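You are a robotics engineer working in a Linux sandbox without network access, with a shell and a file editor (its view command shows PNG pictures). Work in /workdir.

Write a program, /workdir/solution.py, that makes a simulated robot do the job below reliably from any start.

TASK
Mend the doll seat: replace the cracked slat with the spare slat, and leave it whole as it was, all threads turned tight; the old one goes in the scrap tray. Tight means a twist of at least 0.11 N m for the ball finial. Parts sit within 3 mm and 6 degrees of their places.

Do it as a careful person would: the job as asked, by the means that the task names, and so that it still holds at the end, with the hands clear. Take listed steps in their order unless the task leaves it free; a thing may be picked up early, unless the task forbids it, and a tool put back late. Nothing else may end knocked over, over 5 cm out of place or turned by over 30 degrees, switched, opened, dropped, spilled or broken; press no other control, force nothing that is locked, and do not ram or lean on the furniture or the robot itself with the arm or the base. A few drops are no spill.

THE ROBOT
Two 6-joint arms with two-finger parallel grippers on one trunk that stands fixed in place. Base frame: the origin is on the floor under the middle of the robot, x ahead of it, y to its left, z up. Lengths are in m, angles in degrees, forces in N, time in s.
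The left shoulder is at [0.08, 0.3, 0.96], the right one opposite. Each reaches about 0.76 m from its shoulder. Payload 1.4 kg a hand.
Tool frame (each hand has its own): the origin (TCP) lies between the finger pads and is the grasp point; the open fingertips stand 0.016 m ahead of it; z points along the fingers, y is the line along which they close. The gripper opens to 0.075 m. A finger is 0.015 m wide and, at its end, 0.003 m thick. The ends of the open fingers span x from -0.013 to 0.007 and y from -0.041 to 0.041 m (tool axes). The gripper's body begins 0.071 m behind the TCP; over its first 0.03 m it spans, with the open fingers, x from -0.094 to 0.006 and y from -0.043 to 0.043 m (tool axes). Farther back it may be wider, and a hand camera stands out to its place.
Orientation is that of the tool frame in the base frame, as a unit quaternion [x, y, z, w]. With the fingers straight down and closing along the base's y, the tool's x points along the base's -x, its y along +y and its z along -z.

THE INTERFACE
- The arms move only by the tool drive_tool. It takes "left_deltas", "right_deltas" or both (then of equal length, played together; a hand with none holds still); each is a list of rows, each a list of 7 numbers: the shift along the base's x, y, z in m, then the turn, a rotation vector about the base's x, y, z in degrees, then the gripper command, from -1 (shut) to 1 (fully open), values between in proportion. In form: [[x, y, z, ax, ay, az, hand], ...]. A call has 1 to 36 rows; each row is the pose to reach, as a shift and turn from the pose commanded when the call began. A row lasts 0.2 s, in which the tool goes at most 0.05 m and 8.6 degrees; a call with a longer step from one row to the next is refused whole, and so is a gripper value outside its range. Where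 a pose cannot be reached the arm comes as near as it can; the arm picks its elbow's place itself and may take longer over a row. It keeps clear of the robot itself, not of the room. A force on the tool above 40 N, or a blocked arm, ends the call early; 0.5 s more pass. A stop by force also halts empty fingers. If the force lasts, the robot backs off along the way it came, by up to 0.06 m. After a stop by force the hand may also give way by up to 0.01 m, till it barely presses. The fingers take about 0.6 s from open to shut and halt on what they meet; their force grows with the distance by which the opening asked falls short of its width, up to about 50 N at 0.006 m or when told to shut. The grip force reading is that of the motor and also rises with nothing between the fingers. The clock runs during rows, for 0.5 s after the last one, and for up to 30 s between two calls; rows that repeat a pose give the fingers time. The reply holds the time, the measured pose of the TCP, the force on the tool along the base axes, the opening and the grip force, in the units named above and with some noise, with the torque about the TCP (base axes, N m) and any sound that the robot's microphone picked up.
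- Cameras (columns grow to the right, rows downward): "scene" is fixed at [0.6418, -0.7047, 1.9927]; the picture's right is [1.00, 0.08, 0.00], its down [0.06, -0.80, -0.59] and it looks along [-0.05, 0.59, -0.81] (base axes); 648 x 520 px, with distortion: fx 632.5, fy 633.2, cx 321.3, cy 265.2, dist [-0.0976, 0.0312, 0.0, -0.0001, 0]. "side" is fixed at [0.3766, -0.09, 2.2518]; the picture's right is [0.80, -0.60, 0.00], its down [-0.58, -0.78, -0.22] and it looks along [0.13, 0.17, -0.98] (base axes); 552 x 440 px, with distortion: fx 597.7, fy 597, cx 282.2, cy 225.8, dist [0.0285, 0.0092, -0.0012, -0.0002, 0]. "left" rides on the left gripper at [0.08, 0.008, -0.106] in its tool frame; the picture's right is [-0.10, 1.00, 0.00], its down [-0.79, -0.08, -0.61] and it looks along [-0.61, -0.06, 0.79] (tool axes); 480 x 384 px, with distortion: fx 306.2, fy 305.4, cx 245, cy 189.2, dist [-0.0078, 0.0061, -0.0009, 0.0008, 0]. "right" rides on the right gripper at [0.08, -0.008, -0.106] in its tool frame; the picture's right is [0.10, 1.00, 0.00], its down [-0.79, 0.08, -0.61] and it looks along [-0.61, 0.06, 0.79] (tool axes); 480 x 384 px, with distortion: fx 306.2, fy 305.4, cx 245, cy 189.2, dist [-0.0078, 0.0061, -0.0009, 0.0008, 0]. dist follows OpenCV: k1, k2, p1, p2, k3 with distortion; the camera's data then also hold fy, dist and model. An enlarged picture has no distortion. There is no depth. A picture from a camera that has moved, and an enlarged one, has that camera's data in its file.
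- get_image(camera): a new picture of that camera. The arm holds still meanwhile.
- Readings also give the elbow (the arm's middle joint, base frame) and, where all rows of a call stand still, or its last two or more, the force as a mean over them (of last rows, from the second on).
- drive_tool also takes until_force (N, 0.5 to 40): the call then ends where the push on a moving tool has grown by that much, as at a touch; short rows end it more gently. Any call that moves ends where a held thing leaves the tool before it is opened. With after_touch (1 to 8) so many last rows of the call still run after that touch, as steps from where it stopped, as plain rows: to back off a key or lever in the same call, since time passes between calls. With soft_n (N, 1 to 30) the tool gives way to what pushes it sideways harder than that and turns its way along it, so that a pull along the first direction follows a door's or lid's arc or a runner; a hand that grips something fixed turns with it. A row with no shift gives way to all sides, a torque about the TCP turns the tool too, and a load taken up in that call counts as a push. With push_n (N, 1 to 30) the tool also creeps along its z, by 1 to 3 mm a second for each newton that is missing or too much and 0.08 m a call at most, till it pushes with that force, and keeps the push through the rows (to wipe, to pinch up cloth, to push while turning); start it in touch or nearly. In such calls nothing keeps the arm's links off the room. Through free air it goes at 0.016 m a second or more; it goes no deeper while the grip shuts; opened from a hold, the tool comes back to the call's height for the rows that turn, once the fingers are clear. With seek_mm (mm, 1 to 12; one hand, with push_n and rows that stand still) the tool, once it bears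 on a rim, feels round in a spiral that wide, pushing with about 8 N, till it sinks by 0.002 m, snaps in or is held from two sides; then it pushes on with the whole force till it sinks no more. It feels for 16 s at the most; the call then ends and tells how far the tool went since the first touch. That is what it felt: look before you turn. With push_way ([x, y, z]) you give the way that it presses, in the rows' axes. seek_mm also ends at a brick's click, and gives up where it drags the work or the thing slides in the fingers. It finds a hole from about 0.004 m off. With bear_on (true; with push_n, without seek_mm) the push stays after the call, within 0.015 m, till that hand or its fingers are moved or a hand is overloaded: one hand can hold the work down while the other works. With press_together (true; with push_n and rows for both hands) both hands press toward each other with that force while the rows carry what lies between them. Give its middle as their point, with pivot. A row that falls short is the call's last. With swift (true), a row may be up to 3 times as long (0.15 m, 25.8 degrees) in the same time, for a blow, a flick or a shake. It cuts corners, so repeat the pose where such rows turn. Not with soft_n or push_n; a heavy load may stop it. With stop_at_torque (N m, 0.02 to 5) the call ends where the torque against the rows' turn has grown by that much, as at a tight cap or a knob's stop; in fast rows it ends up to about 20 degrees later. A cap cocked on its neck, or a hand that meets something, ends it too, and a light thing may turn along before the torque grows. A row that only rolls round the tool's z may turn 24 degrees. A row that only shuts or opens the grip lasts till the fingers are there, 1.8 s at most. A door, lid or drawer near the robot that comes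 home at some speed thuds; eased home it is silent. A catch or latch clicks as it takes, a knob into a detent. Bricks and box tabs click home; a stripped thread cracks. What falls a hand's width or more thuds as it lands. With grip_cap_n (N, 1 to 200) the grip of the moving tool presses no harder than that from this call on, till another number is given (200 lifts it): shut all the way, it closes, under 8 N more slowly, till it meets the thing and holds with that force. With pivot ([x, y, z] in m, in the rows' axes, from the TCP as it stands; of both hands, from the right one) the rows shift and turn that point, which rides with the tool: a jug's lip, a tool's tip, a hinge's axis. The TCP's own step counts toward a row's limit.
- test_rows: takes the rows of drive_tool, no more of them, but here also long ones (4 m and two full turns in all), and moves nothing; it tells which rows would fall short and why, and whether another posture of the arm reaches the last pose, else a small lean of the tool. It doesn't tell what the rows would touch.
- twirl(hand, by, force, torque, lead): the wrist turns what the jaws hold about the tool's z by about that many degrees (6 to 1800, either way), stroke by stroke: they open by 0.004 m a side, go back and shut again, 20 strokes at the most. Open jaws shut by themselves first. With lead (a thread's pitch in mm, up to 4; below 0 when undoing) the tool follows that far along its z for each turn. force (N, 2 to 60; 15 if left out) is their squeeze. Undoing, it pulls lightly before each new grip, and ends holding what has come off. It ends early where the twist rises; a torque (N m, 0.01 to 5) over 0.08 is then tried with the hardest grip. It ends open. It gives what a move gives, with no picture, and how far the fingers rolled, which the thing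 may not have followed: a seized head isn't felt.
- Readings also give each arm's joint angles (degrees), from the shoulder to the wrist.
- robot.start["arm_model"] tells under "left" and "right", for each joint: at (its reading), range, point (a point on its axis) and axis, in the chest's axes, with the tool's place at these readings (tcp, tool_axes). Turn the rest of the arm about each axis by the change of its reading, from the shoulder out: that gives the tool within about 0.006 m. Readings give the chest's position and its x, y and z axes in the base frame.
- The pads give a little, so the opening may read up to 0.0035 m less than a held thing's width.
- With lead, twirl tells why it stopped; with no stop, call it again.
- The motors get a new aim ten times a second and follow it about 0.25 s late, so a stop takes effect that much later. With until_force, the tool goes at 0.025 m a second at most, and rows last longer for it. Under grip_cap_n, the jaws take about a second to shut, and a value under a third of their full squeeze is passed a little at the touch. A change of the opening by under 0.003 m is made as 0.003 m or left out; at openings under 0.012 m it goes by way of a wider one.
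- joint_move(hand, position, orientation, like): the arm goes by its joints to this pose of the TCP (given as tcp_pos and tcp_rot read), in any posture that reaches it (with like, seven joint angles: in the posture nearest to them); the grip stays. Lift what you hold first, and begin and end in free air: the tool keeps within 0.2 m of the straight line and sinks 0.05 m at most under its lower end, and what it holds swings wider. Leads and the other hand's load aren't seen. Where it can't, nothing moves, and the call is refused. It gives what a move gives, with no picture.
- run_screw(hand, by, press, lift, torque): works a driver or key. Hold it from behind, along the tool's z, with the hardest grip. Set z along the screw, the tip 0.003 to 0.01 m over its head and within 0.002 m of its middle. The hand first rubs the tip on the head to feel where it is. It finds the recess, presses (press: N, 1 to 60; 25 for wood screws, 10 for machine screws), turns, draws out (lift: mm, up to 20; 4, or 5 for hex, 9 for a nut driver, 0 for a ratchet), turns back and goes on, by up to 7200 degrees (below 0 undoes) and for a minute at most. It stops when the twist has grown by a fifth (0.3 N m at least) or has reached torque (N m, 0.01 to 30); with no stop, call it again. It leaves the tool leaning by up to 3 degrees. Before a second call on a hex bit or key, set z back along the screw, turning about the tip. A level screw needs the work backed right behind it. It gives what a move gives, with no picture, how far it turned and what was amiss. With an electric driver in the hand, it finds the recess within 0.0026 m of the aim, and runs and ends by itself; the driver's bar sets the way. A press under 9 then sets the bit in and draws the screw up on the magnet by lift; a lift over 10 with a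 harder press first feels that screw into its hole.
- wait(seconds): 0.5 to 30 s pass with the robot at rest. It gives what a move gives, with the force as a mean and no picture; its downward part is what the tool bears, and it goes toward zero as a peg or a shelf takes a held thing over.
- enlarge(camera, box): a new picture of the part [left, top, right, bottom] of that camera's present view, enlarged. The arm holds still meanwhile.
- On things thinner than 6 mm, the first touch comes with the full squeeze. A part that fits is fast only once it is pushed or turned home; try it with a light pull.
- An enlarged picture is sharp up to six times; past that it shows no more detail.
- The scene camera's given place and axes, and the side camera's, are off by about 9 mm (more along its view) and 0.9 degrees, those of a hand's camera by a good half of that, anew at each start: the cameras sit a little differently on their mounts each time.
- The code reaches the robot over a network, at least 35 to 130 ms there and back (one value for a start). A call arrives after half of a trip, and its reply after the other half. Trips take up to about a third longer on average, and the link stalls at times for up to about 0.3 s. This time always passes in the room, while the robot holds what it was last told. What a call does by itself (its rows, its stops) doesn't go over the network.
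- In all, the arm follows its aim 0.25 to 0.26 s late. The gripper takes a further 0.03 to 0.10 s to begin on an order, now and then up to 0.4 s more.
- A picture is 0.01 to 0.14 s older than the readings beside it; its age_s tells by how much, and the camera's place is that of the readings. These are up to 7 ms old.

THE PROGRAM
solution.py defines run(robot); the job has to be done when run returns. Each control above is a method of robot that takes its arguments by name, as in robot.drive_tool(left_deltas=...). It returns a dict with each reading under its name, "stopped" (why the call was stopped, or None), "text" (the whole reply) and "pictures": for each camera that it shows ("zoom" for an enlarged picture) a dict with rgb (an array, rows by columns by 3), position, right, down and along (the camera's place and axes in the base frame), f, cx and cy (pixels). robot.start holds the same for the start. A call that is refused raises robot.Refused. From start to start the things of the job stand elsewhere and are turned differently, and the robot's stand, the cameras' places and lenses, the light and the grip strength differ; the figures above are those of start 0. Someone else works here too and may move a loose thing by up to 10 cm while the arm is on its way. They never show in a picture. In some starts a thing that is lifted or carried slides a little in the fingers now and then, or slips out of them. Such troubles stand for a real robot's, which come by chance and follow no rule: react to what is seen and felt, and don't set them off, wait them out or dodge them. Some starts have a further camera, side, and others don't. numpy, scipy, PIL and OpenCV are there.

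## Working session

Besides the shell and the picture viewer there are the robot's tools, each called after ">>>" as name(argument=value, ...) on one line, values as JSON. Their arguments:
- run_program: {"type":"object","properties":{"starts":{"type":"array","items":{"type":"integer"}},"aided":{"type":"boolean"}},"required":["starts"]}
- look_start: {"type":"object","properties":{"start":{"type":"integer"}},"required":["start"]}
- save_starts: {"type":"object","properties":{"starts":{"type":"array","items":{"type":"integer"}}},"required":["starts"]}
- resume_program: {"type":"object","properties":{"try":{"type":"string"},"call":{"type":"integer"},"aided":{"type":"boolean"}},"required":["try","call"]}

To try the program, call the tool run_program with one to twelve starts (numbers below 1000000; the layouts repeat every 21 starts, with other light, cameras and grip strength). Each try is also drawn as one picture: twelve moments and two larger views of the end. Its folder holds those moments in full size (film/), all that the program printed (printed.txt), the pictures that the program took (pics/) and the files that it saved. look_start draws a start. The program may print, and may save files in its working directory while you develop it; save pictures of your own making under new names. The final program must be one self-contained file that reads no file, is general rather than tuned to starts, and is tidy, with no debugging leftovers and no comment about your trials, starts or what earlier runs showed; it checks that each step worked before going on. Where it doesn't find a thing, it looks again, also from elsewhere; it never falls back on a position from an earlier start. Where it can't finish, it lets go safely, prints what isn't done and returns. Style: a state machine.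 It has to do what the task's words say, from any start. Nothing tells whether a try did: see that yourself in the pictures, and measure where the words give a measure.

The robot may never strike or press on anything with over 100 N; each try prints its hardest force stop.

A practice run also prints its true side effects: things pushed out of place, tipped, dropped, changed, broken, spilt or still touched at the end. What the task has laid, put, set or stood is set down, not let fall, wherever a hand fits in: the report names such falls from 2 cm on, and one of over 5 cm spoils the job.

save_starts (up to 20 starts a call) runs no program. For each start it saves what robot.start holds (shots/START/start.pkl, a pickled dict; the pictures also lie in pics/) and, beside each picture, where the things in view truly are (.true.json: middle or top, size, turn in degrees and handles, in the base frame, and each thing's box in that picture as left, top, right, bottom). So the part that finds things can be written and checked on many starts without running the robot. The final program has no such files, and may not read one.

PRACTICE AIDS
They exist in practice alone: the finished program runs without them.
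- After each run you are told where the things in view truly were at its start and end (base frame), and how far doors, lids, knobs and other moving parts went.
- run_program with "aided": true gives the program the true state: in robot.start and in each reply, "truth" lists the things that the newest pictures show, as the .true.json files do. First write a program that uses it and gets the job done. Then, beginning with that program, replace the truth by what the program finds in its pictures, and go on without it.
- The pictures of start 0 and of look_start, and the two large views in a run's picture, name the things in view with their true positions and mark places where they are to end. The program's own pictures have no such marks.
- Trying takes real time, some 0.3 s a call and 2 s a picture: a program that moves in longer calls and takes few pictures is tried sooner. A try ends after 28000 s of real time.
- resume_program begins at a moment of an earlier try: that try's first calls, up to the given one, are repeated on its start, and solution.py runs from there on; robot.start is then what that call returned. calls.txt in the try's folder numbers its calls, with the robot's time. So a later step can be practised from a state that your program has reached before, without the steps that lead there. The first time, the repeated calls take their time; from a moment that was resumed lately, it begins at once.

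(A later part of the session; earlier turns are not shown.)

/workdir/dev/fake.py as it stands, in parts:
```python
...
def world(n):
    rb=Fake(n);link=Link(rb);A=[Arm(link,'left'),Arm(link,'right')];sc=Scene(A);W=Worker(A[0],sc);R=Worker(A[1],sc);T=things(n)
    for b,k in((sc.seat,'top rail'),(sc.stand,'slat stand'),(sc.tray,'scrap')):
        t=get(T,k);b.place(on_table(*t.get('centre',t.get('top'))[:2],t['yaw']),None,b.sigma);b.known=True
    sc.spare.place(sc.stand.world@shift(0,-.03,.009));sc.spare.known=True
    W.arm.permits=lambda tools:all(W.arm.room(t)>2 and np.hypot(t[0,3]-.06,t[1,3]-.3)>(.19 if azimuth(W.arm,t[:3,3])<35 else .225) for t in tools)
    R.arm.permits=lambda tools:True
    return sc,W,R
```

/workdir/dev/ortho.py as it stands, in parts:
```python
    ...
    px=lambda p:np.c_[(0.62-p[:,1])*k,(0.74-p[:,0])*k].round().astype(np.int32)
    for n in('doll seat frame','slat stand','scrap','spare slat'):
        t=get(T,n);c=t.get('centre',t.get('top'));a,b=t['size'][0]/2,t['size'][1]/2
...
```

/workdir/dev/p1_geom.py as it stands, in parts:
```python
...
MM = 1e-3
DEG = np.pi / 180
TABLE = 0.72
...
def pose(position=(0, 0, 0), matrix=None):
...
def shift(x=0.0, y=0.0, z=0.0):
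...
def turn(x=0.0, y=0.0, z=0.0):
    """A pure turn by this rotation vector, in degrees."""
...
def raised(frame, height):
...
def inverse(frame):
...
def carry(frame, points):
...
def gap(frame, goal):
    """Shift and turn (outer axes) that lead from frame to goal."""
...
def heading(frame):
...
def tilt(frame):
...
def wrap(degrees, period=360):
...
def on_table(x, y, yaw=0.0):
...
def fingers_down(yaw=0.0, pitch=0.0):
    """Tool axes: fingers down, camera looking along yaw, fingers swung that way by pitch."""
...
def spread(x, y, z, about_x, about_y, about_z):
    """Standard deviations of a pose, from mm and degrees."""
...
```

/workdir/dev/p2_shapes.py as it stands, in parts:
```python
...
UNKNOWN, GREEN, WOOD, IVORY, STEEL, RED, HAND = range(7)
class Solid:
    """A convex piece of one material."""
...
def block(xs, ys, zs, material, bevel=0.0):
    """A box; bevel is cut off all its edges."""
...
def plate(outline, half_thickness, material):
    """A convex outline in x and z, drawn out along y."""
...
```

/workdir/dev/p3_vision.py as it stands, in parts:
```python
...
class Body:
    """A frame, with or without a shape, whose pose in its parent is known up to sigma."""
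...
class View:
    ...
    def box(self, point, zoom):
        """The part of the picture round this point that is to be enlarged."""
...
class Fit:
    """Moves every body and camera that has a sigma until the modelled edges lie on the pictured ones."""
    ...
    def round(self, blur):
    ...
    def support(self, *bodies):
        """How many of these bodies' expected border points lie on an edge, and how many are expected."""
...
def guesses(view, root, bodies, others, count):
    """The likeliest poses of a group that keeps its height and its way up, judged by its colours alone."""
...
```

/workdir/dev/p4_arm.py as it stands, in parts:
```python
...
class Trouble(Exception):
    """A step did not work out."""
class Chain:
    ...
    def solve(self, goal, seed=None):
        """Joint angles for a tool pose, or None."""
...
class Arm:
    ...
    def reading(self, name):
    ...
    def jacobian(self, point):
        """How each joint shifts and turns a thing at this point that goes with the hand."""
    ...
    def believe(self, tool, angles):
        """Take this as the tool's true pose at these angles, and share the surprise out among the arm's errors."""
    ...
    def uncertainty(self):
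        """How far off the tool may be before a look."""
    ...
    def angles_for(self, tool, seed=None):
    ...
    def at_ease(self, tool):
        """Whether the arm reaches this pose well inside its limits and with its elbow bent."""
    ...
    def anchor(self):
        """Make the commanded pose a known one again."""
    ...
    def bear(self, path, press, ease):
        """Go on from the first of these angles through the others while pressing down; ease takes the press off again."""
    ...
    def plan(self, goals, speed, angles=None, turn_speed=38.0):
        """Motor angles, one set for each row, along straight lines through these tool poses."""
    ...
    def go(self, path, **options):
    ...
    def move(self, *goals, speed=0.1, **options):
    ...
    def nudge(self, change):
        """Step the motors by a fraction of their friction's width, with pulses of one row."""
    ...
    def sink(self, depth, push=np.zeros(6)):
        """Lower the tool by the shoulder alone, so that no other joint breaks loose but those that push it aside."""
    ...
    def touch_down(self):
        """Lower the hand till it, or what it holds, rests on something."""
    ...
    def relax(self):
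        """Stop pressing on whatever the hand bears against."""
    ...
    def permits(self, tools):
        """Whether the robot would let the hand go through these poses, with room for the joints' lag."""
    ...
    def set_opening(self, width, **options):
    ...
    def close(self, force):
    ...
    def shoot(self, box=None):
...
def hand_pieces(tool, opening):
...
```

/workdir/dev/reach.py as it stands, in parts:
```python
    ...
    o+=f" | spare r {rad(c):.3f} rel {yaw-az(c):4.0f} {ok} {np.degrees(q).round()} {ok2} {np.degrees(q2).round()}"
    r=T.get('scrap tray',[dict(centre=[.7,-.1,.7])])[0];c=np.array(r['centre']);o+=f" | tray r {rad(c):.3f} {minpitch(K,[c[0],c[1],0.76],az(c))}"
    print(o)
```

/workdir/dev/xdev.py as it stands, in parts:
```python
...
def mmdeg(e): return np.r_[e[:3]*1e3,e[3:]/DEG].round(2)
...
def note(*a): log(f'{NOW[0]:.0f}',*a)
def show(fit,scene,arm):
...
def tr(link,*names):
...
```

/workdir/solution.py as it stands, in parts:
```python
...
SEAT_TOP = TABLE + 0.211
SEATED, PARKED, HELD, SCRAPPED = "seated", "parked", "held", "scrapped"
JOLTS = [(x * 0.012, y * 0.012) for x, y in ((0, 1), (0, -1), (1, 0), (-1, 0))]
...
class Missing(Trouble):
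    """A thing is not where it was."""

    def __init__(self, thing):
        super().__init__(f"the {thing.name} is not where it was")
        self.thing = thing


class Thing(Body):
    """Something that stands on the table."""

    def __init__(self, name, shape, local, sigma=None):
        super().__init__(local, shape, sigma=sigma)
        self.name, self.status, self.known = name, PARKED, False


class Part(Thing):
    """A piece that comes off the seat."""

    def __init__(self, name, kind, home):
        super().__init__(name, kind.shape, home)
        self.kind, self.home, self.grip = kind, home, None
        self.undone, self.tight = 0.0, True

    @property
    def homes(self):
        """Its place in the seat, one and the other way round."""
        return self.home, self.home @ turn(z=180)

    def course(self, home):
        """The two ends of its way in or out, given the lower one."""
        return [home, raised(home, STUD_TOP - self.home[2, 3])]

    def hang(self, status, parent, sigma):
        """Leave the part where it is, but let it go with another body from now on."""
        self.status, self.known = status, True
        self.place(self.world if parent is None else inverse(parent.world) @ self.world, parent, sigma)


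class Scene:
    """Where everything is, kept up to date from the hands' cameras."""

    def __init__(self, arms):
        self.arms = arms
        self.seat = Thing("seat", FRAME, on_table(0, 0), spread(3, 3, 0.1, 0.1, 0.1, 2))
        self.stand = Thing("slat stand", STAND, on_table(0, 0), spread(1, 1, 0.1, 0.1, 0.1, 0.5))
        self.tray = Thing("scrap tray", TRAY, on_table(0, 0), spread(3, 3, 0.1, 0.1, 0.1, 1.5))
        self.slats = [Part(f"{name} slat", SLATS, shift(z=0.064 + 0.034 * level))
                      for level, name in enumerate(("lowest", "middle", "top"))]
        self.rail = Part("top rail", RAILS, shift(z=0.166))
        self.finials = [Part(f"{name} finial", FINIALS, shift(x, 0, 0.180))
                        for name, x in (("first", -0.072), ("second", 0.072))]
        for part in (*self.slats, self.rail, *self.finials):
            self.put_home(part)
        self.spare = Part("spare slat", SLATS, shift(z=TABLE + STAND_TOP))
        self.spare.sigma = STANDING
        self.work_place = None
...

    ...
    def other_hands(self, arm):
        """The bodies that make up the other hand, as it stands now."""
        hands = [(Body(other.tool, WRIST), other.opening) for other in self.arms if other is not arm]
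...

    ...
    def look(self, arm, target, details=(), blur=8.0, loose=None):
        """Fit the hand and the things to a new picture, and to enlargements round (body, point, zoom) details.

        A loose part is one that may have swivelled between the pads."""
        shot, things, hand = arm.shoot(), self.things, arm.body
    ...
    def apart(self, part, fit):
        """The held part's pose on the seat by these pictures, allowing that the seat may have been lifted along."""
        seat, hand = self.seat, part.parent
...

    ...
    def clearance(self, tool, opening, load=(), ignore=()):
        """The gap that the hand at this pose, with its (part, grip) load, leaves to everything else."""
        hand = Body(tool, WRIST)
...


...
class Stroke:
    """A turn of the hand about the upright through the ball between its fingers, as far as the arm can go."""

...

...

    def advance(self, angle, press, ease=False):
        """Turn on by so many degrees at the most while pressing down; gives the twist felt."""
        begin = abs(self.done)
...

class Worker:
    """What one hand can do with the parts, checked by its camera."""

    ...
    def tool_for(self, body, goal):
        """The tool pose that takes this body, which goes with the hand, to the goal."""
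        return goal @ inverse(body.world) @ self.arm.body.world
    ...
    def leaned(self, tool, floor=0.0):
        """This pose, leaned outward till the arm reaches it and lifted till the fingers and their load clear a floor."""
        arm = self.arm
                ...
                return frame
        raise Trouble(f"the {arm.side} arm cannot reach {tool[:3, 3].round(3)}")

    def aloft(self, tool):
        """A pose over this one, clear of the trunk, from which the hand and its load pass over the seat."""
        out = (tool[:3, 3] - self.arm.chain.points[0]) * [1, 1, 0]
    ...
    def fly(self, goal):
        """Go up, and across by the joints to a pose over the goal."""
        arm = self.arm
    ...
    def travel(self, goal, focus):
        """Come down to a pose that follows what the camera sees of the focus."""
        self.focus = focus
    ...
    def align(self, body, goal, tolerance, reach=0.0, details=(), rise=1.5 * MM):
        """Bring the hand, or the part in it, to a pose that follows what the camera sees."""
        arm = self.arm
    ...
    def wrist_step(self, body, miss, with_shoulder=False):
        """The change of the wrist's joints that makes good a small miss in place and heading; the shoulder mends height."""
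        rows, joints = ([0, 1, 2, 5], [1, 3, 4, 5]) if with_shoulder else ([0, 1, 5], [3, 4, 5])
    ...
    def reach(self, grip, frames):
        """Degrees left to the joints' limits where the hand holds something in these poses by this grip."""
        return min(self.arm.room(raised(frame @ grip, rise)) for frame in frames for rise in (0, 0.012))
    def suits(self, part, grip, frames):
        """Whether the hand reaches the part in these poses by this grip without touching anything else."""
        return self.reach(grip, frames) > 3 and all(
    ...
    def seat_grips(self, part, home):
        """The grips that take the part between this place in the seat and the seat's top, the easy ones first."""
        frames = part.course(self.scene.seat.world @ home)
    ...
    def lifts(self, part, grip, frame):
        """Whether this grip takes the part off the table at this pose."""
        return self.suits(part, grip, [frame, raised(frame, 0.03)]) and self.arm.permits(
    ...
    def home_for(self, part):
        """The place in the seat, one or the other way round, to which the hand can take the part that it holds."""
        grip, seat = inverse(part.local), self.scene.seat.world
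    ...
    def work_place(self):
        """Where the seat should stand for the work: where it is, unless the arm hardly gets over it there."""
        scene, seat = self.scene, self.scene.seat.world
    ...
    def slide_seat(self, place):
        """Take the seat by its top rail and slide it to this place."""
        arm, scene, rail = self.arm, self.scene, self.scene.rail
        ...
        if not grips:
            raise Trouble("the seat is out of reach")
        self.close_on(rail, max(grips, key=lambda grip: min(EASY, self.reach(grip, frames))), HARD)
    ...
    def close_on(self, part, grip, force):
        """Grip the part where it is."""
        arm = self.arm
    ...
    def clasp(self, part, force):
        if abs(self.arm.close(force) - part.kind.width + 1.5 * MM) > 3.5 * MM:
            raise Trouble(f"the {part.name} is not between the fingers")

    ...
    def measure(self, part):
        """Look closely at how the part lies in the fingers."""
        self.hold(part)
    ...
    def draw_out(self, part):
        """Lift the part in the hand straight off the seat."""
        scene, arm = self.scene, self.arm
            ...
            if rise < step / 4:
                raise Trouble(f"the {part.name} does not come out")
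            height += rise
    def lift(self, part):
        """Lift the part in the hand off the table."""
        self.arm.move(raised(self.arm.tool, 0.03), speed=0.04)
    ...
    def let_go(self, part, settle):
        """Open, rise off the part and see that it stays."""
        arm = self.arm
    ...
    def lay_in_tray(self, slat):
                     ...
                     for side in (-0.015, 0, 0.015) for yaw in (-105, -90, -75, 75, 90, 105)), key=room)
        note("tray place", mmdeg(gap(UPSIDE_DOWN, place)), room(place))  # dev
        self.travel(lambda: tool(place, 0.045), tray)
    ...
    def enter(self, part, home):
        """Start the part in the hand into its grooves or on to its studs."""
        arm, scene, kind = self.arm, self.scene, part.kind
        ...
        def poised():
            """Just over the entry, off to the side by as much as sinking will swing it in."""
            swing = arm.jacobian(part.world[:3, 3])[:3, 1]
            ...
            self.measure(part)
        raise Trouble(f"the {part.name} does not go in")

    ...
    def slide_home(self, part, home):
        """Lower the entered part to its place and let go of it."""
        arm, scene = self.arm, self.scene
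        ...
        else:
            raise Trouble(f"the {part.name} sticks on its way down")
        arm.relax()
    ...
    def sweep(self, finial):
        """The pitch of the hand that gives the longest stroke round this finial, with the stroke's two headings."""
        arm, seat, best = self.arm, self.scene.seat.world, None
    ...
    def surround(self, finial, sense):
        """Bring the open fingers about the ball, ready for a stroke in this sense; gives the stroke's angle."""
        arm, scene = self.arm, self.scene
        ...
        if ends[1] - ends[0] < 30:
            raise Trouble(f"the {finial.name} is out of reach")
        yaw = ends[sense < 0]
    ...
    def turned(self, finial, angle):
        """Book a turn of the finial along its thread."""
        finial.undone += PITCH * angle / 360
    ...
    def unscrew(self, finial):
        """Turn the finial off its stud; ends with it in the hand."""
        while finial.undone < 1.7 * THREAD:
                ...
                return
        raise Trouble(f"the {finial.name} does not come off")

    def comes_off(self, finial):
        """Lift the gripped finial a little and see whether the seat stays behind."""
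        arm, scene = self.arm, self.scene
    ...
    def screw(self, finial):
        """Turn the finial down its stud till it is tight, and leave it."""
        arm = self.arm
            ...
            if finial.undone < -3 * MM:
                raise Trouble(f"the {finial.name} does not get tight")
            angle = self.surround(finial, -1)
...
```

```bash
cd /workdir/runs; for s in 0 3 8; do echo == $s; grep -E "PECK|OVER|OFF|STARTED|END|lift|felt|idle|EXC| out " 036_start$s/log.txt | cut -c1-170 | tail -n 30; done
```

```text
== 0
OVER 4.72 (921, 0, -85.0)
OVER 5.19 (921, 0, 83.0)
OVER held 5.67 (921, 0, -108.0)
OVER 5.67 (921, 0, -108.0)
OVER held 6.14 (922, 0, 61.0)
OVER 6.14 (922, 0, 61.0)
OVER held 6.61 (922, 1, -131.0)
OVER 6.61 (922, 0, -130.0)
OVER held 7.08 (922, 0, 46.0)
OVER 7.08 (922, 0, 46.0)
OVER held 7.56 (922, 1, -145.0)
OVER 7.56 (922, 0, -145.0)
OVER held 8.03 (922, 1, 23.0)
380 lift 7.2 7.4 [ 1.24 -2.1  14.52  0.17 -1.55 -0.18]
OFF True
PECK (0, 0) True [-0.52  0.06  8.83] 1.0 (924, 1, 25.0)
PECK (0.6, 0) True [ 0.76 -0.15  9.98] 1.0 (925, 2, 25.0)
PECK (-0.6, 0) True [-1.17  0.5   6.54] 0.4 (922, 0, 24.0)
PECK (0, 0.6) True [-0.66  0.65  9.  ] 1.7 (924, 2, 23.0)
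PECK (0, -0.6) True [ 0.11 -0.4   9.38] 0.4 (925, 0, 23.0)
PECK (1.2, 0) True [1.   0.19 9.2 ] 0.9 (925, 1, 23.0)
PECK (-1.2, 0) True [-1.37  0.34  6.65] 0.2 (922, 0, 23.0)
PECK (0, 1.2) True [-0.32  1.13  9.01] 0.8 (925, 1, 23.0)
PECK (0, -1.2) True [-0.18 -1.1   9.11] 0.5 (925, 1, 23.0)
PECK (0, 0) True [-1.07  0.45  6.29] 0.2 (922, 0, 23.0)
STARTED (921, 0, -146.0)
777 idle [0.11 0.1  0.1  0.08 0.07 0.09 0.07 0.1  0.09 0.09 0.12 0.05 0.09 0.07 0.1 ]
809 felt -170 [-0.02 -0.04  0.   -0.01  0.02  0.02  0.    0.    0.02  0.   -0.03 -0.02  0.05  0.06  0.05  0.02]
842 felt -152 [-0.09 -0.04  0.04  0.    0.02 -0.01  0.02 -0.   -0.02  0.    0.02 -0.01  0.25  0.2   0.19  0.21]
END (916, 0, 12.0)
== 3
290 lift 8.3 8.3 [ 2.55 -0.92 16.02  0.35 -1.26  0.05]
PECK (0, 0) True [-0.89  0.09  7.24] 0.5 (922, 0, 13.0)
PECK (0.6, 0) True [ 0.18 -0.14  9.92] 0.7 (925, 0, 13.0)
PECK (-0.6, 0) True [-0.84  0.03  7.17] 0.5 (922, 0, 12.0)
PECK (0, 0.6) True [-0.84  0.04  7.15] 0.5 (922, 0, 12.0)
PECK (0, -0.6) True [-0.26 -0.52  9.3 ] 0.8 (924, 1, 11.0)
PECK (1.2, 0) True [ 1.26  0.2  10.01] 1.2 (925, 1, 11.0)
PECK (-1.2, 0) True [-0.84 -0.    7.12] 0.5 (922, 0, 11.0)
PECK (0, 1.2) True [-0.8   0.18  7.29] 0.4 (922, 0, 11.0)
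PECK (0, -1.2) True [-0.69 -0.02  6.92] 0.5 (922, 0, 10.0)
PECK (0, 0) True [-0.67 -0.    6.84] 0.5 (922, 0, 11.0)
STARTED (921, 0, -158.0)
742 idle [0.11 0.07 0.1  0.1  0.1  0.14 0.09 0.13 0.09 0.12 0.12 0.11 0.07 0.06 0.11]
776 felt -170 [ 0.04  0.05  0.07  0.04  0.05  0.    0.   -0.03 -0.02 -0.    0.01  0.   -0.01 -0.    0.06  0.07  0.01]
808 felt -148 [ 0.02  0.05  0.03  0.04  0.    0.05 -0.03  0.02 -0.03 -0.05 -0.02  0.    0.08  0.23  0.23]
END (916, 0, 2.0)
== 8
288 lift 9.5 9.2 [ 1.19 -1.89 16.16 -0.21 -0.9   0.52]
PECK (0, 0) True [-1.4   0.17  6.91] 0.7 (922, 0, 15.0)
PECK (0.6, 0) True [ 0.52  0.   10.08] 1.2 (925, 1, 15.0)
PECK (-0.6, 0) True [-1.31  0.48  6.86] 0.9 (922, 0, 16.0)
PECK (0, 0.6) True [-1.43  0.17  6.95] 0.8 (922, 0, 17.0)
PECK (0, -0.6) True [-0.02 -0.59  9.98] 1.3 (925, 1, 18.0)
PECK (1.2, 0) True [ 1.07  0.07 10.15] 1.5 (925, 1, 18.0)
PECK (-1.2, 0) True [-1.42  0.33  6.91] 0.8 (922, 0, 18.0)
PECK (0, 1.2) True [ 0.04  0.98 10.12] 1.2 (925, 1, 18.0)
PECK (0, -1.2) True [-0.13 -1.42 10.03] 1.2 (925, 1, 19.0)
PECK (0, 0) True [-1.55  0.13  7.27] 0.9 (922, 0, 19.0)
STARTED (921, 0, -150.0)
690 idle [0.06 0.09 0.08 0.09 0.08 0.08 0.13 0.13 0.07 0.05 0.1  0.07 0.09 0.07 0.1 ]
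724 felt -170 [ 0.09  0.03  0.01  0.07 -0.01  0.05  0.05  0.03 -0.01 -0.03  0.01  0.05 -0.01  0.   -0.    0.    0.01]
759 felt -148 [ 0.06  0.06  0.03  0.03  0.01  0.01  0.07 -0.02 -0.03 -0.01  0.08  0.08  0.05  0.1   0.17  0.22  0.21  0.27]
END (916, 0, 6.0)
```

```bash
cd /workdir/dev; mkdir -p old5; cp p*.py dims.py xdev.py old5/
cat > dims.py <<'E'

def seat_frame():
    """The seat without its loose parts. Origin: on the table between the posts; y points to the back."""
    solids = [block((-82, 82), (-131, 13), (52, 64), WOOD, 1.0)]
    for side in (-1, 1):
        solids += [block((side * 66, side * 80), (-10.9, 10.9), (62, 166), GREEN),
                   block((side * 58.1, side * 80), (-10.9, 10.9), (0, 54), GREEN),
                   turned([(3, 165), (3, 189)], STEEL, x=side * 72, sides=12)]
        solids += [block((side * 58.1, side * 66), (lip * 4.6, lip * 10.9), (62, 166), GREEN) for lip in (-1, 1)]
    return solids


def top_rail():
    bar = [(i * x, k * y, z) for i, k, z in product((-1, 1), (-1, 1), (0, 14)) for x, y in ((84, 9), (82, 11))]
    return [Solid(bar, GREEN), plate([(41.5 * x, 33 - 19 * x * x) for x in np.linspace(-1, 1, 13)], 4, GREEN)]


def back_slat():
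    tabs = [block((side * 57.7, side * 65.5), (-4, 4), (0, 34), GREEN) for side in (-1, 1)]
    cuts = np.linspace(-1, 1, 7)
    return tabs + [plate([(57.7 * x, z) for x in ends for z in (8.7, 29.5 - 5.1 * x * x)], 4, GREEN)
                   for ends in zip(cuts, cuts[1:])]


def ball_finial():
    ball = [(11.95 * np.sin(a), 19.1 - 11.95 * np.cos(a)) for a in np.linspace(0.3, np.pi - 0.1, 12)]
    return [turned(profile, IVORY) for profile in (ball, [(7.9, 0), (7.9, 4.4), (6, 5.9)], [(6, 4.4), (6, 10)])]


def slat_stand():
    ridges = [block((-72, 72), (slot + side * 4.6, slot + side * 12.5), (8, 21), WOOD)
              for slot in (-90, -30, 30, 90) for side in (-1, 1)]
    return [block((-110, 110), (-140, 140), (0, 9), WOOD)] + ridges


def scrap_tray():
    solids = [block((-100, 100), (-75, 75), (0, 4), RED)]
    for side in (-1, 1):
        solids += [block((side * 97, side * 100), (-75, 75), (0, 35), RED),
                   block((-100, 100), (side * 72, side * 75), (0, 35), RED)]
    return solids


def finger(side):
    """One finger in tool axes, with its pad at y = 0."""
    sections = [(16.5, -6, 3.5), (-8, -25, 8), (-36, -49, 15.5), (-48, -68, 19), (-55, -95, 21), (-72, -95, 25)]
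    rings = [[(x, side * y, z) for x in (back, 7) for y in (-0.3, thickness)] for z, back, thickness in sections]
    return [Solid(lower + upper, HAND) for lower, upper in zip(rings, rings[1:])]


FRAME, STAND, TRAY = seat_frame(), slat_stand(), scrap_tray()
FINGERS = {side: finger(side) for side in (-1, 1)}
PALM = [block((-94, 9), (-45, 45), (-110, -64), HAND)]
WRIST = [block((9, 70), (-20, 20), (-130, -112), HAND), block((70, 106), (-27, 27), (-136, -97), HAND),
         turned([(32, -110), (32, -135)], HAND, x=-44, sides=8), turned([(62, -135), (62, -215)], HAND, x=-44, sides=8)]
TRUNK = [block((-100, 140), (-450, 450), (840, 920), HAND)]
E
cat > p5_scene.py <<'E'


# ---------------------------------------------------------------- the things on the table

PITCH, THREAD = 1.0 * MM, 6.1 * MM
BALL, BALL_RADIUS = np.array([0, 0, 0.0191]), 0.0119
STAND_TOP, RIDGE_TOP, PLATE_TOP, POST_TOP, STUD_TOP = 0.009, 0.021, 0.064, 0.166, 0.189
SEAT_TOP = TABLE + 0.211
SEAT_MIDDLE = np.array([0, -0.059, 0])
UPSIDE_DOWN = shift(z=0.034) @ turn(x=180)

SEATED, PARKED, HELD, SCRAPPED = "seated", "parked", "held", "scrapped"
STANDING, LYING = spread(2, 2, 0.2, 0.5, 0.2, 2), spread(2, 2, 2, 2, 2, 2)
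GRIPPED, SLIDING = spread(1, 0.5, 1, 1, 1.5, 1), spread(2, 0.5, 2, 1, 3, 1)


def top_grips(*choices):
    """Grips on a bar's faces from either end, each given by mm back from the middle, mm up from the foot, and pitch."""
    return [turn(z=sense) @ shift(-back * MM, 0, up * MM) @ fingers_down(0, pitch)
            for back, up, pitch in choices for sense in (0, 180)]


def under_grips(*choices):
    """The like from below, for the hand that takes a bar over from the other."""
    return [turn(x=180) @ grip for grip in top_grips(*[(-ahead, -up, pitch) for ahead, up, pitch in choices])]


def edge_grips(middle, thickness):
    """Grips across the edges of a bar that lies on its face; those with its foot to their right come first."""
    tips = shift(0, thickness / 2 - 4.5 * MM, middle) @ turn(x=90)
    return [turn(z=sense) @ tips @ fingers_down(yaw, pitch) @ shift(z=-0.0165)
            for yaw in (0, 180) for pitch in (0, 15, 30) for sense in (0, 180)]


def ball_grip(yaw, pitch, depth=0.009):
    """A grip on a finial with the fingertips this far past the middle of its ball."""
    return shift(*BALL) @ fingers_down(yaw, pitch) @ shift(0.001, 0, depth - 0.016)


@dataclass(eq=False)
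class Kind:
    """What the parts of one sort have in common."""

    shape: list
    width: float            # between the pads, held by its faces
    girth: float            # the same, held by its edges
    lying: np.ndarray       # its pose on a surface when it has fallen over
    entry: float            # the height on the seat at which it engages
    depth: float            # how far under that height it has surely gone in
    reach: float            # from its middle to where it engages
    squeeze: float
    offsets: list           # in mm, away from the camera and to its left: where to try in turn
    lead: np.ndarray        # how it is cocked on its way in
    grips: list = ()
    under: list = ()
    edges: list = ()


SLATS = Kind(back_slat(), width=0.008, girth=0.0208, lying=shift(z=0.004) @ turn(x=90) @ shift(z=-0.017),
             entry=POST_TOP, depth=0.0035, reach=0.062, squeeze=30,
             offsets=[(0, 0), (0, 0), (0, 0.5), (0, -0.5), (0, 0), (0, 0.9), (0, -0.9)],
             lead=shift(-1 * MM, 0, 3 * MM) @ turn(y=2.6),
             grips=top_grips((22, 29, 15), (16, 31, 20), (22, 32.5, 15), (16, 33, 20), (12, 33, 30), (20, 32, 0)),
             under=under_grips((35, 10, 20), (45, 10, 0), (-35, 10, 20)), edges=edge_grips(0.019, 0.008))
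RAILS = Kind(top_rail(), width=0.022, girth=0.033, lying=shift(z=0.011) @ turn(x=90) @ shift(z=-0.0165),
             entry=STUD_TOP, depth=0.0035, reach=0.072, squeeze=30,
             offsets=[(0, 0), (-1, 0), (1, 0), (0, 0), (0, 0.8), (0, -0.8), (-2, 0), (2, 0)], lead=np.eye(4),
             grips=top_grips((12, 20, 10), (15, 20, 20), (15, 20, 30)),
             under=under_grips((40, 0, 10), (50, 0, 0), (-40, 0, 20)), edges=edge_grips(0.0165, 0.022))
FINIALS = Kind(ball_finial(), width=0.0238, girth=0.0238, lying=shift(z=BALL_RADIUS) @ turn(y=77) @ shift(*-BALL),
               entry=STUD_TOP, depth=0.0015, reach=0.0, squeeze=20,
               offsets=[(0, 0), (-0.6, 0), (0.6, 0), (0, 0.5), (0, -0.5), (-1.2, 0), (1.2, 0), (-1.8, 0), (1.8, 0)],
               lead=np.eye(4))
END_GRIPS = top_grips((0, 32, 0), (-20, 32, 0), (-40, 32, 0), (-40, 33, -12), (-45, 33, -24), (-45, 33, -36))
SEAT_GRIPS = top_grips((2, 20, 10), (2, 20, 20), (2, 20, 0))


def upright(frame):
    return tilt(frame) < 30


def by_edges(grip):
    return abs(grip[2, 1]) > 0.7


class Missing(Trouble):
    """A thing is not where it was."""

    def __init__(self, thing):
        super().__init__(f"the {thing.name} is not to be seen")
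        self.thing = thing


class Thing(Body):
    """Something that stands on the table."""

    def __init__(self, name, shape, local, sigma=None):
        super().__init__(local, shape, sigma=sigma)
        self.name, self.status, self.known = name, PARKED, False


class Part(Thing):
    """A piece that comes off the seat."""

    def __init__(self, name, kind, home):
        super().__init__(name, kind.shape, home)
        self.kind, self.home = kind, home
        self.undone, self.tight = 0.0, True
        self.bias = np.zeros(3)     # how far off its true place in the seat the camera saw it in the fingers

    @property
    def homes(self):
        """Its place in the seat, one and the other way round."""
        return self.home, self.home @ turn(z=180)

    @property
    def at_home(self):
        return self.status == SEATED and abs(self.local[2, 3] - self.home[2, 3]) < 3 * MM

    @property
    def grip(self):
        """The tool's pose on the part while it is held."""
        return inverse(self.local)

    def width(self, grip):
        return self.kind.girth if by_edges(grip) else self.kind.width

    def course(self, home):
        """The two ends of its way in or out, given the lower one."""
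        return [home, raised(home, STUD_TOP - self.home[2, 3])]

    def hang(self, status, parent, sigma):
        """Leave the part where it is, but let it go with another body from now on."""
        self.status, self.known = status, True
        self.place(self.world if parent is None else inverse(parent.world) @ self.world, parent, sigma)


class Scene:
    """Where everything is, kept up to date from the hands' cameras."""

    def __init__(self, arms):
        self.arms = arms
        self.seat = Thing("seat", FRAME, on_table(0, 0), spread(3, 3, 0.1, 0.1, 0.1, 2))
        self.stand = Thing("slat stand", STAND, on_table(0, 0), spread(1, 1, 0.1, 0.1, 0.1, 0.5))
        self.tray = Thing("scrap tray", TRAY, on_table(0, 0), spread(3, 3, 0.1, 0.1, 0.1, 1.5))
        self.slats = [Part(f"{name} slat", SLATS, shift(z=PLATE_TOP + 0.034 * level))
                      for level, name in enumerate(("lowest", "middle", "top"))]
        self.rail = Part("top rail", RAILS, shift(z=POST_TOP))
        self.finials = [Part(f"{name} finial", FINIALS, shift(x, 0, 0.180))
                        for name, x in (("right", -0.072), ("left", 0.072))]
        for part in (*self.slats, self.rail, *self.finials):
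            self.put_home(part)
        self.spare = Part("spare slat", SLATS, np.eye(4))
        self.parts = [*self.slats, self.rail, *self.finials, self.spare]
        self.work_place = None

    @property
    def things(self):
        """Everything whose place is known, but for what has been scrapped."""
        return [thing for thing in (self.seat, self.stand, self.tray, *self.parts)
                if (self.seat if thing.status == SEATED else thing).known and thing.status != SCRAPPED]

    @property
    def lost(self):
        return [thing for thing in (self.stand, self.seat, self.tray, *self.parts) if not thing.known]

    def group(self, root):
        return [root] + [part for part in self.parts if part.parent is root]

    def held(self, arm):
        return [part for part in self.parts if part.parent is arm.body]

    def on_seat(self, part):
        return inverse(self.seat.world) @ part.world

    def engaged(self, part):
        """Whether the part is in its grooves or on its studs."""
        frame = self.on_seat(part)
        inline = np.linalg.norm(frame[:2, 3] - part.home[:2, 3]) < 8 * MM and upright(frame)
        return inline and -5 * MM < frame[2, 3] - part.home[2, 3] and frame[2, 3] < STUD_TOP + 3 * MM

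    def put_home(self, part, height=None):
        """Note that the part is in the seat: in its place, or at this height over it."""
        part.status, part.known = SEATED, True
        local = part.home if height is None else raised(part.home, height - part.home[2, 3])
        rise = 2.0 if part.kind is FINIALS else 0.5
        part.place(local, self.seat, spread(0.3, 0.3, rise, 0.3, 0.3, 0.3))

    def put_aside(self, part):
        """Note that the part stands or lies where it is."""
        x, y = carry(inverse(self.stand.world), part.world[:3, 3])[:2]
        level = on_table(*part.world[:2, 3], heading(part.world)) @ shift(z=STAND_TOP * (abs(x) < 0.11 and abs(y) < 0.14))
        stands = upright(part.world) and abs(part.world[2, 3] - level[2, 3]) < 0.012
        if stands:
            part.place(level)
        part.hang(PARKED, None, STANDING if stands else LYING)

    def lose(self, thing):
        """Note that the thing has to be looked for."""
        if thing.status == HELD:
            thing.hang(PARKED, None, LYING)
        thing.known = False

    def clearance(self, tool, opening, load=(), ignore=()):
        """The gap that the hand at this pose, with its (part, grip) load, leaves to everything else."""
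        hand = Body(tool, WRIST)
        pieces = [hand, *hand_pieces(hand, opening)]
        lowest = min(carry(piece.world, solid.points)[:, 2].min() for piece in pieces for solid in piece.shape)
        skipped = [part for part, _ in load] + list(ignore)
        obstacles = [thing for thing in self.things if thing not in skipped] + [Body(np.eye(4), TRUNK)]
        pieces += [Body(inverse(grip), part.shape, hand) for part, grip in load]
        return min(lowest - TABLE, clearance(pieces, obstacles))

    # ---- keeping track

    @staticmethod
    def best_fit(trials, bodies, target, enough=2.0):
        """Run trials, each of which sets up and gives a fit, and keep the one that suits the target best."""
        before, best = [(body, body.local) for body in bodies], None
        for trial in trials:
            for body, local in before:
                body.local = local
            fit = trial()
            found, expected = fit.support(*target)
            score = fit.score(target) + 0.3 * fit.score()
            if best is None or score > best[0]:
                best = score, fit, found, expected, [body.local for body in bodies]
            if found >= enough * expected and best[1] is fit:
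                break
        for body, local in zip(bodies, best[4]):
            body.local = local
        return best[1:4]

    def other_hands(self, arm):
        """The bodies that make up the other hand, as it stands now."""
        hands = [(Body(other.tool, WRIST), other.opening) for other in self.arms if other is not arm]
        return [body for hand, opening in hands for body in (hand, *hand_pieces(hand, opening))]

    def look(self, arm, target, details=(), blur=8.0, loose=None):
        """Fit the hand and the things to a new picture, and to enlargements round (body, point, zoom) details.

        A loose part is one that may have swivelled between the pads."""
        shot, things, hand = arm.shoot(), self.things, arm.body
        for other in self.arms:
            other.body.sigma = None
        hand.place(arm.tool, sigma=arm.uncertainty())
        for thing in things:
            if thing.status == PARKED:
                thing.expected = thing.local
        views, bodies = [shot.view(hand)], things + [hand]
        views[0].screens += self.other_hands(arm)
        before = [body.local for body in bodies]

        def trial(x, y, width):
            hand.local = hand.expected @ shift(x, y)
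            return Fit(views, things, width)

        def swivel(gripped, angle):
            loose.place(shift(z=0.008) @ turn(y=angle) @ shift(z=-0.008) @ gripped, hand, SLIDING)
            return Fit(views, things, 5.0)

        starts = [(0, 0, blur), (0, 0, 4.0), (0, 0, 24.0)]
        starts += [(0.012 * x, 0.012 * y, 10.0) for x, y in ((0, 1), (0, -1), (1, 0), (-1, 0))]
        fit, found, expected = self.best_fit([partial(trial, *start) for start in starts], bodies,
                                             self.group(target), 0.75)
        if expected >= 12 and found < 0.45 * expected:
            show(fit, self, arm)  # dev
            for body, local in zip(bodies, before):
                body.local = local
            raise Missing(target)
        if loose:
            self.best_fit([partial(swivel, loose.local, angle) for angle in (0, 6, -6, 12, -12, 20, -20)], bodies, [loose])
            loose.expected = loose.local
        if details:
            boxes = [views[0].box(carry(body.world, point), zoom) for body, point, zoom in details]
            fit = Fit(views + [arm.shoot(box).view(hand) for box in boxes], things, 5.0)
        arm.believe(hand.world, shot.angles)
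        show(fit, self, arm)  # dev
        return fit

    def apart(self, part, fit):
        """The held part's pose on the seat by these pictures, allowing that the seat may have been lifted along."""
        seat, hand = self.seat, part.parent
        before = [(body, body.local, body.sigma) for body in (*self.group(seat), hand, part)]
        seat.place(seat.local, sigma=spread(6, 6, 6, 4, 4, 3))
        hand.sigma = None
        Fit(fit.views, self.group(seat) + [part], 10.0)
        result = self.on_seat(part)
        for body, local, sigma in before:
            body.local, body.sigma = local, sigma
        return result

    # ---- searching

    def views(self, shots):
        """These pictures, each hung on a tool of its own that carries what the hand holds."""
        views = [shot.view(shot.tool()) for shot in shots]
        for shot, view in zip(shots, views):
            view.screens += [Body(part.local, part.shape, view.camera.parent) for part in self.held(shot.arm)]
        return views

    def resting(self):
        return [thing for thing in self.things if thing.status != HELD]

    def settle(self, root, views, options, sigma, least, share):
        """Try a thing at these (pose, view) options; it is found where enough of its edges show. Gives that view."""
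        group, others, usual = self.group(root), self.resting(), root.sigma
        bodies = group + others + [view.camera.parent for view in views]
        before = [body.local for body in bodies]

        def trial(frame, view):
            root.place(frame, sigma=sigma)
            return Fit([view], group + others, 8.0 if len(group) == 1 and root in self.parts else 16.0)

        fit, found, expected = self.best_fit([partial(trial, *option) for option in options], bodies, group)
        note("find", root.name, found, expected, views.index(fit.views[0]), mmdeg(gap(on_table(0, 0), root.world)))  # dev
        root.known = found >= max(least, share * expected)
        if not root.known:
            for body, local in zip(bodies, before):
                body.local = local
        root.place(root.local, sigma=usual)
        return fit.views[0] if root.known else None

    def likely(self, root, views, frames, count):
        """The (pose, view) options that suit the colours best, for a thing that rests like one of these frames."""
        options, others = [], self.resting()
        for frame in frames:
            root.local = frame
            options += [(*guess, view) for view in views for guess in guesses(view, root, self.group(root), others, 3)]
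        return [option[1:] for option in sorted(options, key=lambda option: -option[0])[:count]]

    def find(self, thing, shots):
        """Search these pictures for the seat, the stand or the tray; tells whether it is there."""
        views, last = self.views(shots), thing.local
        options = self.likely(thing, views, [on_table(0, 0)], 8)
        thing.local = last
        view = self.settle(thing, views, options, spread(25, 25, 0.1, 0.1, 0.1, 12), 50, 0.6)
        if view:
            shot = shots[views.index(view)]
            shot.arm.believe(view.camera.parent.world, shot.angles)
        return thing.known
E
cat > p6_work.py <<'E'


# ---------------------------------------------------------------- working with one hand

TIGHT, THREAD_RATE = 0.21, 0.013    # the twist aimed for, in N m, and its rise for each degree
HARD, PRESS = 50, 20                # the grip, and the push that keeps the seat from turning along, in N
EASY = 10                           # degrees left to the joints' limits that count as ample
MARGIN = 0.018                      # how much wider than a part the fingers open


def azimuth(arm, position):
    out = position - arm.chain.points[0]
    return np.arctan2(out[1], out[0]) / DEG


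class Stroke:
    """A turn of the hand about the upright through the ball between its fingers, as far as the arm can go."""

    def __init__(self, arm, ball, angle, pull):
        grasp = arm.tool
        centre = carry(grasp, carry(inverse(grasp), ball) * [1, 0, 1])
        self.arm, self.sense, self.done = arm, np.sign(angle), 0.0
        self.angles, self.path = [0.0], [arm.joints()]
        for part in np.linspace(0, 1, int(abs(angle) / 2.5) + 2)[1:]:
            axis = shift(*centre + part * (pull + [0, 0, PITCH * angle / 360])) @ turn(z=part * angle)
            angles = arm.angles_for(axis @ shift(*-centre) @ grasp, self.path[-1])
            if arm.chain.room(angles) < 0.5:
                break
            self.angles.append(part * abs(angle))
            self.path.append(angles)
        if self.angles[-1] < abs(angle) / 4:
            raise Trouble(f"the {arm.side} arm has no room to turn")

    @property
    def finished(self):
        return abs(self.done) >= self.angles[-1]

    def advance(self, angle, press, ease=False):
        """Turn on by so many degrees at the most while pressing down; gives the twist felt."""
        begin = abs(self.done)
        end = min(begin + abs(angle), self.angles[-1])
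        marks = np.linspace(begin, end, int((end - begin) / 7.4) + 2)
        path = np.transpose([np.interp(marks, self.angles, joint) for joint in np.transpose(self.path)])
        self.arm.bear(path, press, ease)
        self.done = self.sense * end
        return self.arm.reading("moment")[2]


class Worker:
    """What one hand can do with the parts, checked by its camera."""

    def __init__(self, arm, scene, rest):
        self.arm, self.scene, self.rest_view = arm, scene, rest
        self.focus = None

    @property
    def load(self):
        """The part in this hand, if any."""
        return next(iter(self.scene.held(self.arm)), None)

    def has_slipped(self):
        return self.load is not None and self.arm.opening < 0.35 * self.load.width(self.load.grip)

    def look(self, *details, blur=8.0, loose=None):
        if self.has_slipped():
            raise Trouble(f"the {self.load.name} has slipped out of the fingers")
        return self.scene.look(self.arm, self.focus, details, blur, loose)

    def tool_for(self, body, goal):
        """The tool pose that takes this body, which goes with the hand, to the goal."""
        return goal @ inverse(body.world) @ self.arm.body.world

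    # ---- getting about

    def leaned(self, tool, floor=0.0):
        """This pose, leaned outward till the arm reaches it and lifted till the fingers and their load clear a floor."""
        arm, load = self.arm, self.load
        out = turn(z=azimuth(arm, tool[:3, 3]))
        inward = np.sign(wrap(heading(out) - heading(tool) - 180))
        hanging = [np.array([[0, 0, 0.02], [-0.095, 0, -0.055], [0.106, 0, -0.097]])]
        hanging = np.concatenate(hanging + [carry(load.local, solid.points) for solid in (load.shape if load else ())])
        for yaw, lean in product((0, 10, 25), range(0, 60, 3)):
            frame = out @ turn(y=-lean) @ inverse(out) @ turn(z=inward * yaw) @ pose(matrix=tool[:3, :3])
            frame[:3, 3] = *tool[:2, 3], max(tool[2, 3], floor - carry(frame, hanging)[:, 2].min())
            if arm.room(frame) > 3:
                return frame
        raise Trouble(f"the {arm.side} arm cannot reach {tool[:3, 3].round(3)}")

    def aloft(self, tool):
        """A pose over this one, clear of the trunk, from which the hand and its load pass over the seat."""
        out = (tool[:3, 3] - self.arm.chain.points[0]) * [1, 1, 0]
        return self.leaned(shift(*out * max(0.0, 0.23 / np.linalg.norm(out) - 1)) @ tool, SEAT_TOP + 0.025)

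    def fly(self, goal):
        """Go up, and across by the joints to a pose over the goal."""
        arm = self.arm
        path = arm.plan([self.aloft(arm.tool)], 0.12)
        over = arm.angles_for(self.aloft(goal))
        count = int(np.abs(over - path[-1]).max() / (6 * DEG)) + 1
        arm.go(path + list(np.linspace(path[-1], over, count + 1)[1:]))
        arm.anchor()

    def travel(self, goal, focus):
        """Come down to a pose that follows what the camera sees of the focus."""
        self.focus = focus
        self.fly(goal())
        self.look(blur=16.0)
        self.arm.move(self.leaned(goal()), speed=0.12)
        self.look(blur=12.0)

    def take_up(self, bearing, distance, height, yaw):
        """Go to a pose given round the shoulder."""
        self.fly(shift(*self.arm.chain.points[0][:2], height) @ turn(z=bearing) @ shift(distance) @ fingers_down(yaw))

    def rest(self):
        self.take_up(*self.rest_view)

    def tour(self, views):
        """A picture from each of these poses."""
        shots = []
        for view in views:
            self.take_up(*view)
            shots.append(self.arm.shoot())
        return shots

    def align(self, body, goal, tolerance, reach=0.0, details=(), rise=1.5 * MM):
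        """Bring the hand, or the part in it, to a pose that follows what the camera sees."""
        arm = self.arm
        for _ in range(14):
            miss = gap(body.world, goal())
            off, lean = np.linalg.norm(miss[:2]) + reach * abs(miss[5]), np.linalg.norm(miss[3:5]) / DEG
            note("align", mmdeg(miss))  # dev
            if off < tolerance and abs(miss[2]) < rise and lean < 2.0:
                return
            if off > 5 * MM or abs(miss[2]) > 4 * MM or lean > 2.0:
                arm.move(self.tool_for(body, goal()), speed=0.04)
            elif tilt(arm.tool) < 130:
                arm.nudge(arm.plan([self.tool_for(body, goal())], 1.0)[-1] - arm.joints())
            else:
                arm.nudge(self.wrist_step(body, miss * [1, 1, 1, 0, 0, reach > 0], abs(miss[2]) > 0.7 * rise))
            self.look(*details, blur=5.0)
        if np.linalg.norm(gap(body.world, goal())[:3]) > tolerance + rise + 3 * MM:
            raise Trouble(f"the {arm.side} hand does not get where it should")

    def wrist_step(self, body, miss, with_shoulder=False):
        """The change of the wrist's joints that makes good a small miss in place and heading; the shoulder mends height."""
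        rows, joints = ([0, 1, 2, 5], [1, 3, 4, 5]) if with_shoulder else ([0, 1, 5], [3, 4, 5])
        change = np.zeros(6)
        change[joints] = np.linalg.solve(self.arm.jacobian(body.world[:3, 3])[np.ix_(rows, joints)], miss[rows])
        return change / max(1.0, np.abs(change).max() / (5 * DEG))

    # ---- choosing grips and places

    def reach(self, grip, frames):
        """Degrees left to the joints' limits where the hand holds something in these poses by this grip."""
        return min(self.arm.room(raised(frame @ grip, rise)) for frame in frames for rise in (0, 0.012))

    def suits(self, part, grip, frames):
        """Whether the hand reaches the part in these poses by this grip without touching anything else."""
        return self.reach(grip, frames) > 3 and all(
            self.scene.clearance(frame @ grip, part.width(grip) + MARGIN, ignore=[part]) > 2 * MM for frame in frames)

    def lifts(self, part, grip, frame):
        """Whether this grip takes the part off the table at this pose."""
        if not self.suits(part, grip, [frame, raised(frame, 0.03)]):
            return False
        try:
            return self.arm.permits([self.leaned(raised(frame @ grip, rise)) for rise in (0.2, 0.1, 0.05, 0)])
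        except Trouble:
            return False

    def seat_grips(self, part, home):
        """The grips that take the part between this place in the seat and the seat's top, the easy ones first."""
        frames = part.course(self.scene.seat.world @ home)
        grips = [grip for grip in part.kind.grips if self.suits(part, grip, frames)]
        return sorted(grips, key=lambda grip: -min(EASY, self.reach(grip, frames)))

    def table_grips(self, part, frame):
        """Grips for the part in this pose on the table: those that serve for what comes next, and makeshifts."""
        if part.kind is not FINIALS:
            if upright(frame):
                return [grip for home in part.homes for grip in self.seat_grips(part, home)], END_GRIPS
            return part.kind.edges[:6], part.kind.edges[6:]
        if upright(frame):
            out = azimuth(self.arm, frame[:3, 3]) - heading(frame)
            return [[ball_grip(out + yaw, pitch) for yaw in (0, 30, -30, 60, -60, 90, -90)]
                    for pitch in (self.sweep(part)[0], 0)]
        return [[ball_grip(yaw, sense * pitch, 0.005) for pitch in pitches for yaw, sense in ((0, 1), (180, -1))]
                for pitches in ((34, 40, 45), (60, 77, 95, 110))]

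    def home_for(self, part):
        """The place in the seat, one or the other way round, to which the hand can take the part that it holds."""
        seat, homes = self.scene.seat.world, part.homes
        if part.kind is FINIALS:
            pitch, _, yaw = self.sweep(part)
            if abs(np.arcsin(-part.grip[2, 0]) / DEG - pitch) > 15:
                return None
            homes = [part.home @ turn(z=yaw - back + 180 - heading(seat) - heading(part.grip)) for back in (0, 10, 25)]
        return next((home for home in homes if self.suits(part, part.grip, part.course(seat @ home))), None)

    def places(self, part):
        """Poses in which the part in the hand could be set aside, the better ones first."""
        stand = self.scene.stand.world
        if part.kind is FINIALS:
            spots = [(x, y, STAND_TOP) for x in (0.093, -0.093) for y in (0.09, 0.025, -0.09)]
            spots += [(x, y, 0) for y in (0.29, 0.245, 0.2) for x in (0.1, 0.03, -0.04, 0.16)]
            spots = [shift(*spot) @ turn(z=azimuth(self.arm, spot)) for spot in carry(stand, spots)]
            facing = turn(z=180 - heading(part.grip))
            standing = [spot @ turn(z=yaw) @ facing for spot in spots for yaw in (0, 30, -30, 60, -60)]
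            rolled = turn(z=90 - np.arctan2(part.grip[1, 1], part.grip[0, 1]) / DEG)
            lying = [spot @ turn(z=yaw) @ part.kind.lying @ turn(z=sense) @ rolled
                     for spot in spots[6:] for yaw in (180, 120, -120, 90, -90) for sense in (0, 180)]
            return standing * (tilt(part.grip) > 130) + lying
        lanes = [(x, y, 0) for y in (0.245, 0.2, 0.16) for x in (0.04, 0, 0.08)]
        if by_edges(part.grip):
            lanes += [(x, y, 0) for y in (0.3, 0.22, 0.1) for x in (0.04, 0.2)]
            return [stand @ shift(*lane) @ turn(z=yaw) @ part.kind.lying @ turn(z=sense)
                    for lane in lanes for yaw in (0, 180, 30, 210) for sense in (0, 180)]
        lanes += [(x, y, STAND_TOP) for y in (0.127, -0.127) for x in (0, -0.02, 0.02)] + [(0.04, 0.29, 0)]
        return [stand @ shift(*lane) @ turn(z=sense) for lane in lanes for sense in (0, 180)]

    def free_places(self, part):
        """The free places where the hand sets down the part that it holds and takes it again by a grip that serves."""
        scene = self.scene
        others = [thing for thing in scene.things if thing.status == PARKED and thing is not scene.stand]
        for place in self.places(part):
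            probe = [Body(place, part.shape)]
            if (clearance(probe, others) > 0.012 and clearance(probe, [scene.seat]) > 0.03
                    and self.lifts(part, part.grip, place)
                    and any(self.lifts(part, grip, place) for grip in self.table_grips(part, place)[0])):
                yield place

    def work_place(self):
        """Where the seat should stand for the work: where it is, unless the arm hardly gets over it there."""
        scene, seat = self.scene, self.scene.seat.world
        middle = shift(*carry(seat, SEAT_MIDDLE))
        inward = turn(z=azimuth(self.arm, seat[:3, 3]))[:3, 0]

        def ease(place):
            if clearance([Body(place, FRAME)], [scene.stand, scene.tray]) < 0.015 and place is not seat:
                return -90.0
            return min(EASY, *(max(self.reach(grip, part.course(place @ part.home)) for grip in part.kind.grips[:4])
                               for part in (scene.rail, scene.slats[0])))

        steps = [(0.02, 0), (0.02, 10), (0.03, 18), (0.06, 18), (0.1, 18)]
        return max([seat] + [shift(*-way * inward) @ middle @ turn(z=yaw) @ inverse(middle) @ seat
                             for way, angle in steps for yaw in (angle, -angle)], key=ease)

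    # ---- taking and setting down

    def close_on(self, part, grip, force):
        """Grip the part where it is."""
        arm = self.arm
        arm.set_opening(part.width(grip) + MARGIN)
        self.travel(lambda: raised(part.world @ grip, 0.03), part.parent or part)
        self.align(arm.body, lambda: self.leaned(raised(part.world @ grip, 0.025)), 3 * MM, rise=8 * MM)
        arm.move(part.world @ grip, speed=0.05)
        self.look()
        self.align(arm.body, lambda: part.world @ grip, 1.0 * MM, 0.03)
        if by_edges(grip):
            arm.touch_down()
        self.clasp(part, grip, force)
        self.look()

    def clasp(self, part, grip, force):
        if abs(self.arm.close(force) - part.width(grip) + 1.5 * MM) > 3.5 * MM:
            raise Trouble(f"the {part.name} is not between the fingers")

    def take(self, part, grip):
        self.close_on(part, grip, part.kind.squeeze)
        self.hold(part)

    def hold(self, part):
        part.hang(HELD, self.arm.body, GRIPPED)

    def measure(self, part):
        """Look closely at how the part lies in the fingers."""
        self.hold(part)
        self.look(*self.details(part), loose=None if part.kind is FINIALS else part)
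        self.hold(part)

    @staticmethod
    def details(part):
        if part.kind is FINIALS:
            return [(part, (0, 0, 0.004), 4)]
        return [(part, (end * part.kind.reach, 0, 0.008), 3) for end in (-1, 1)]

    def draw_out(self, part):
        """Lift the part in the hand straight off the seat."""
        scene, arm = self.scene, self.arm
        height = scene.on_seat(part)[2, 3]
        home = max(part.homes, key=lambda frame: frame[:3, 0] @ scene.on_seat(part)[:3, 0])
        if part.kind is FINIALS:
            home = part.home @ turn(z=heading(scene.on_seat(part)))
        while height < STUD_TOP + 3 * MM:
            step = min(0.04, STUD_TOP + 10 * MM - height)
            arm.move(self.tool_for(part, scene.seat.world @ raised(home, height + step - home[2, 3])), speed=0.03)
            rise = scene.apart(part, self.look(blur=12.0))[2, 3] - height
            note("out", round(rise * 1e3, 1), mmdeg(gap(home, scene.on_seat(part)))); tr(arm.link, part.name[-4:], "frame")  # dev
            if rise < step / 4:
                raise Trouble(f"the {part.name} does not come out")
            height += rise

    def lift(self):
        """Lift the part in the hand off the table."""
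        self.arm.move(raised(self.arm.tool, 0.03), speed=0.04)
        self.look()

    def set_down(self, part, place):
        """Put the part in the hand at this place and let go of it."""
        arm, stand = self.arm, self.scene.stand
        local = inverse(stand.world) @ place
        self.travel(lambda: self.tool_for(part, stand.world @ raised(local, 0.025)), stand)
        self.measure(part)
        arm.move(self.tool_for(part, stand.world @ raised(local, 0.006)), speed=0.03)
        self.look()
        self.align(part, lambda: stand.world @ raised(local, 0.005), 2.5 * MM, part.kind.reach, rise=3 * MM)
        arm.touch_down()
        self.look()
        note("down", mmdeg(gap(stand.world @ local, part.world))); tr(arm.link, part.name[-4:])  # dev
        self.let_go(part, self.scene.put_aside)

    def let_go(self, part, settle):
        """Open, rise off the part and see that it stays."""
        arm = self.arm
        arm.set_opening(arm.opening + MARGIN + 1.5 * MM)
        settle(part)
        self.focus = part.parent or part
        arm.move(self.leaned(raised(arm.tool, 0.03)), speed=0.06)
        self.look()

    def lay_in_tray(self, slat):
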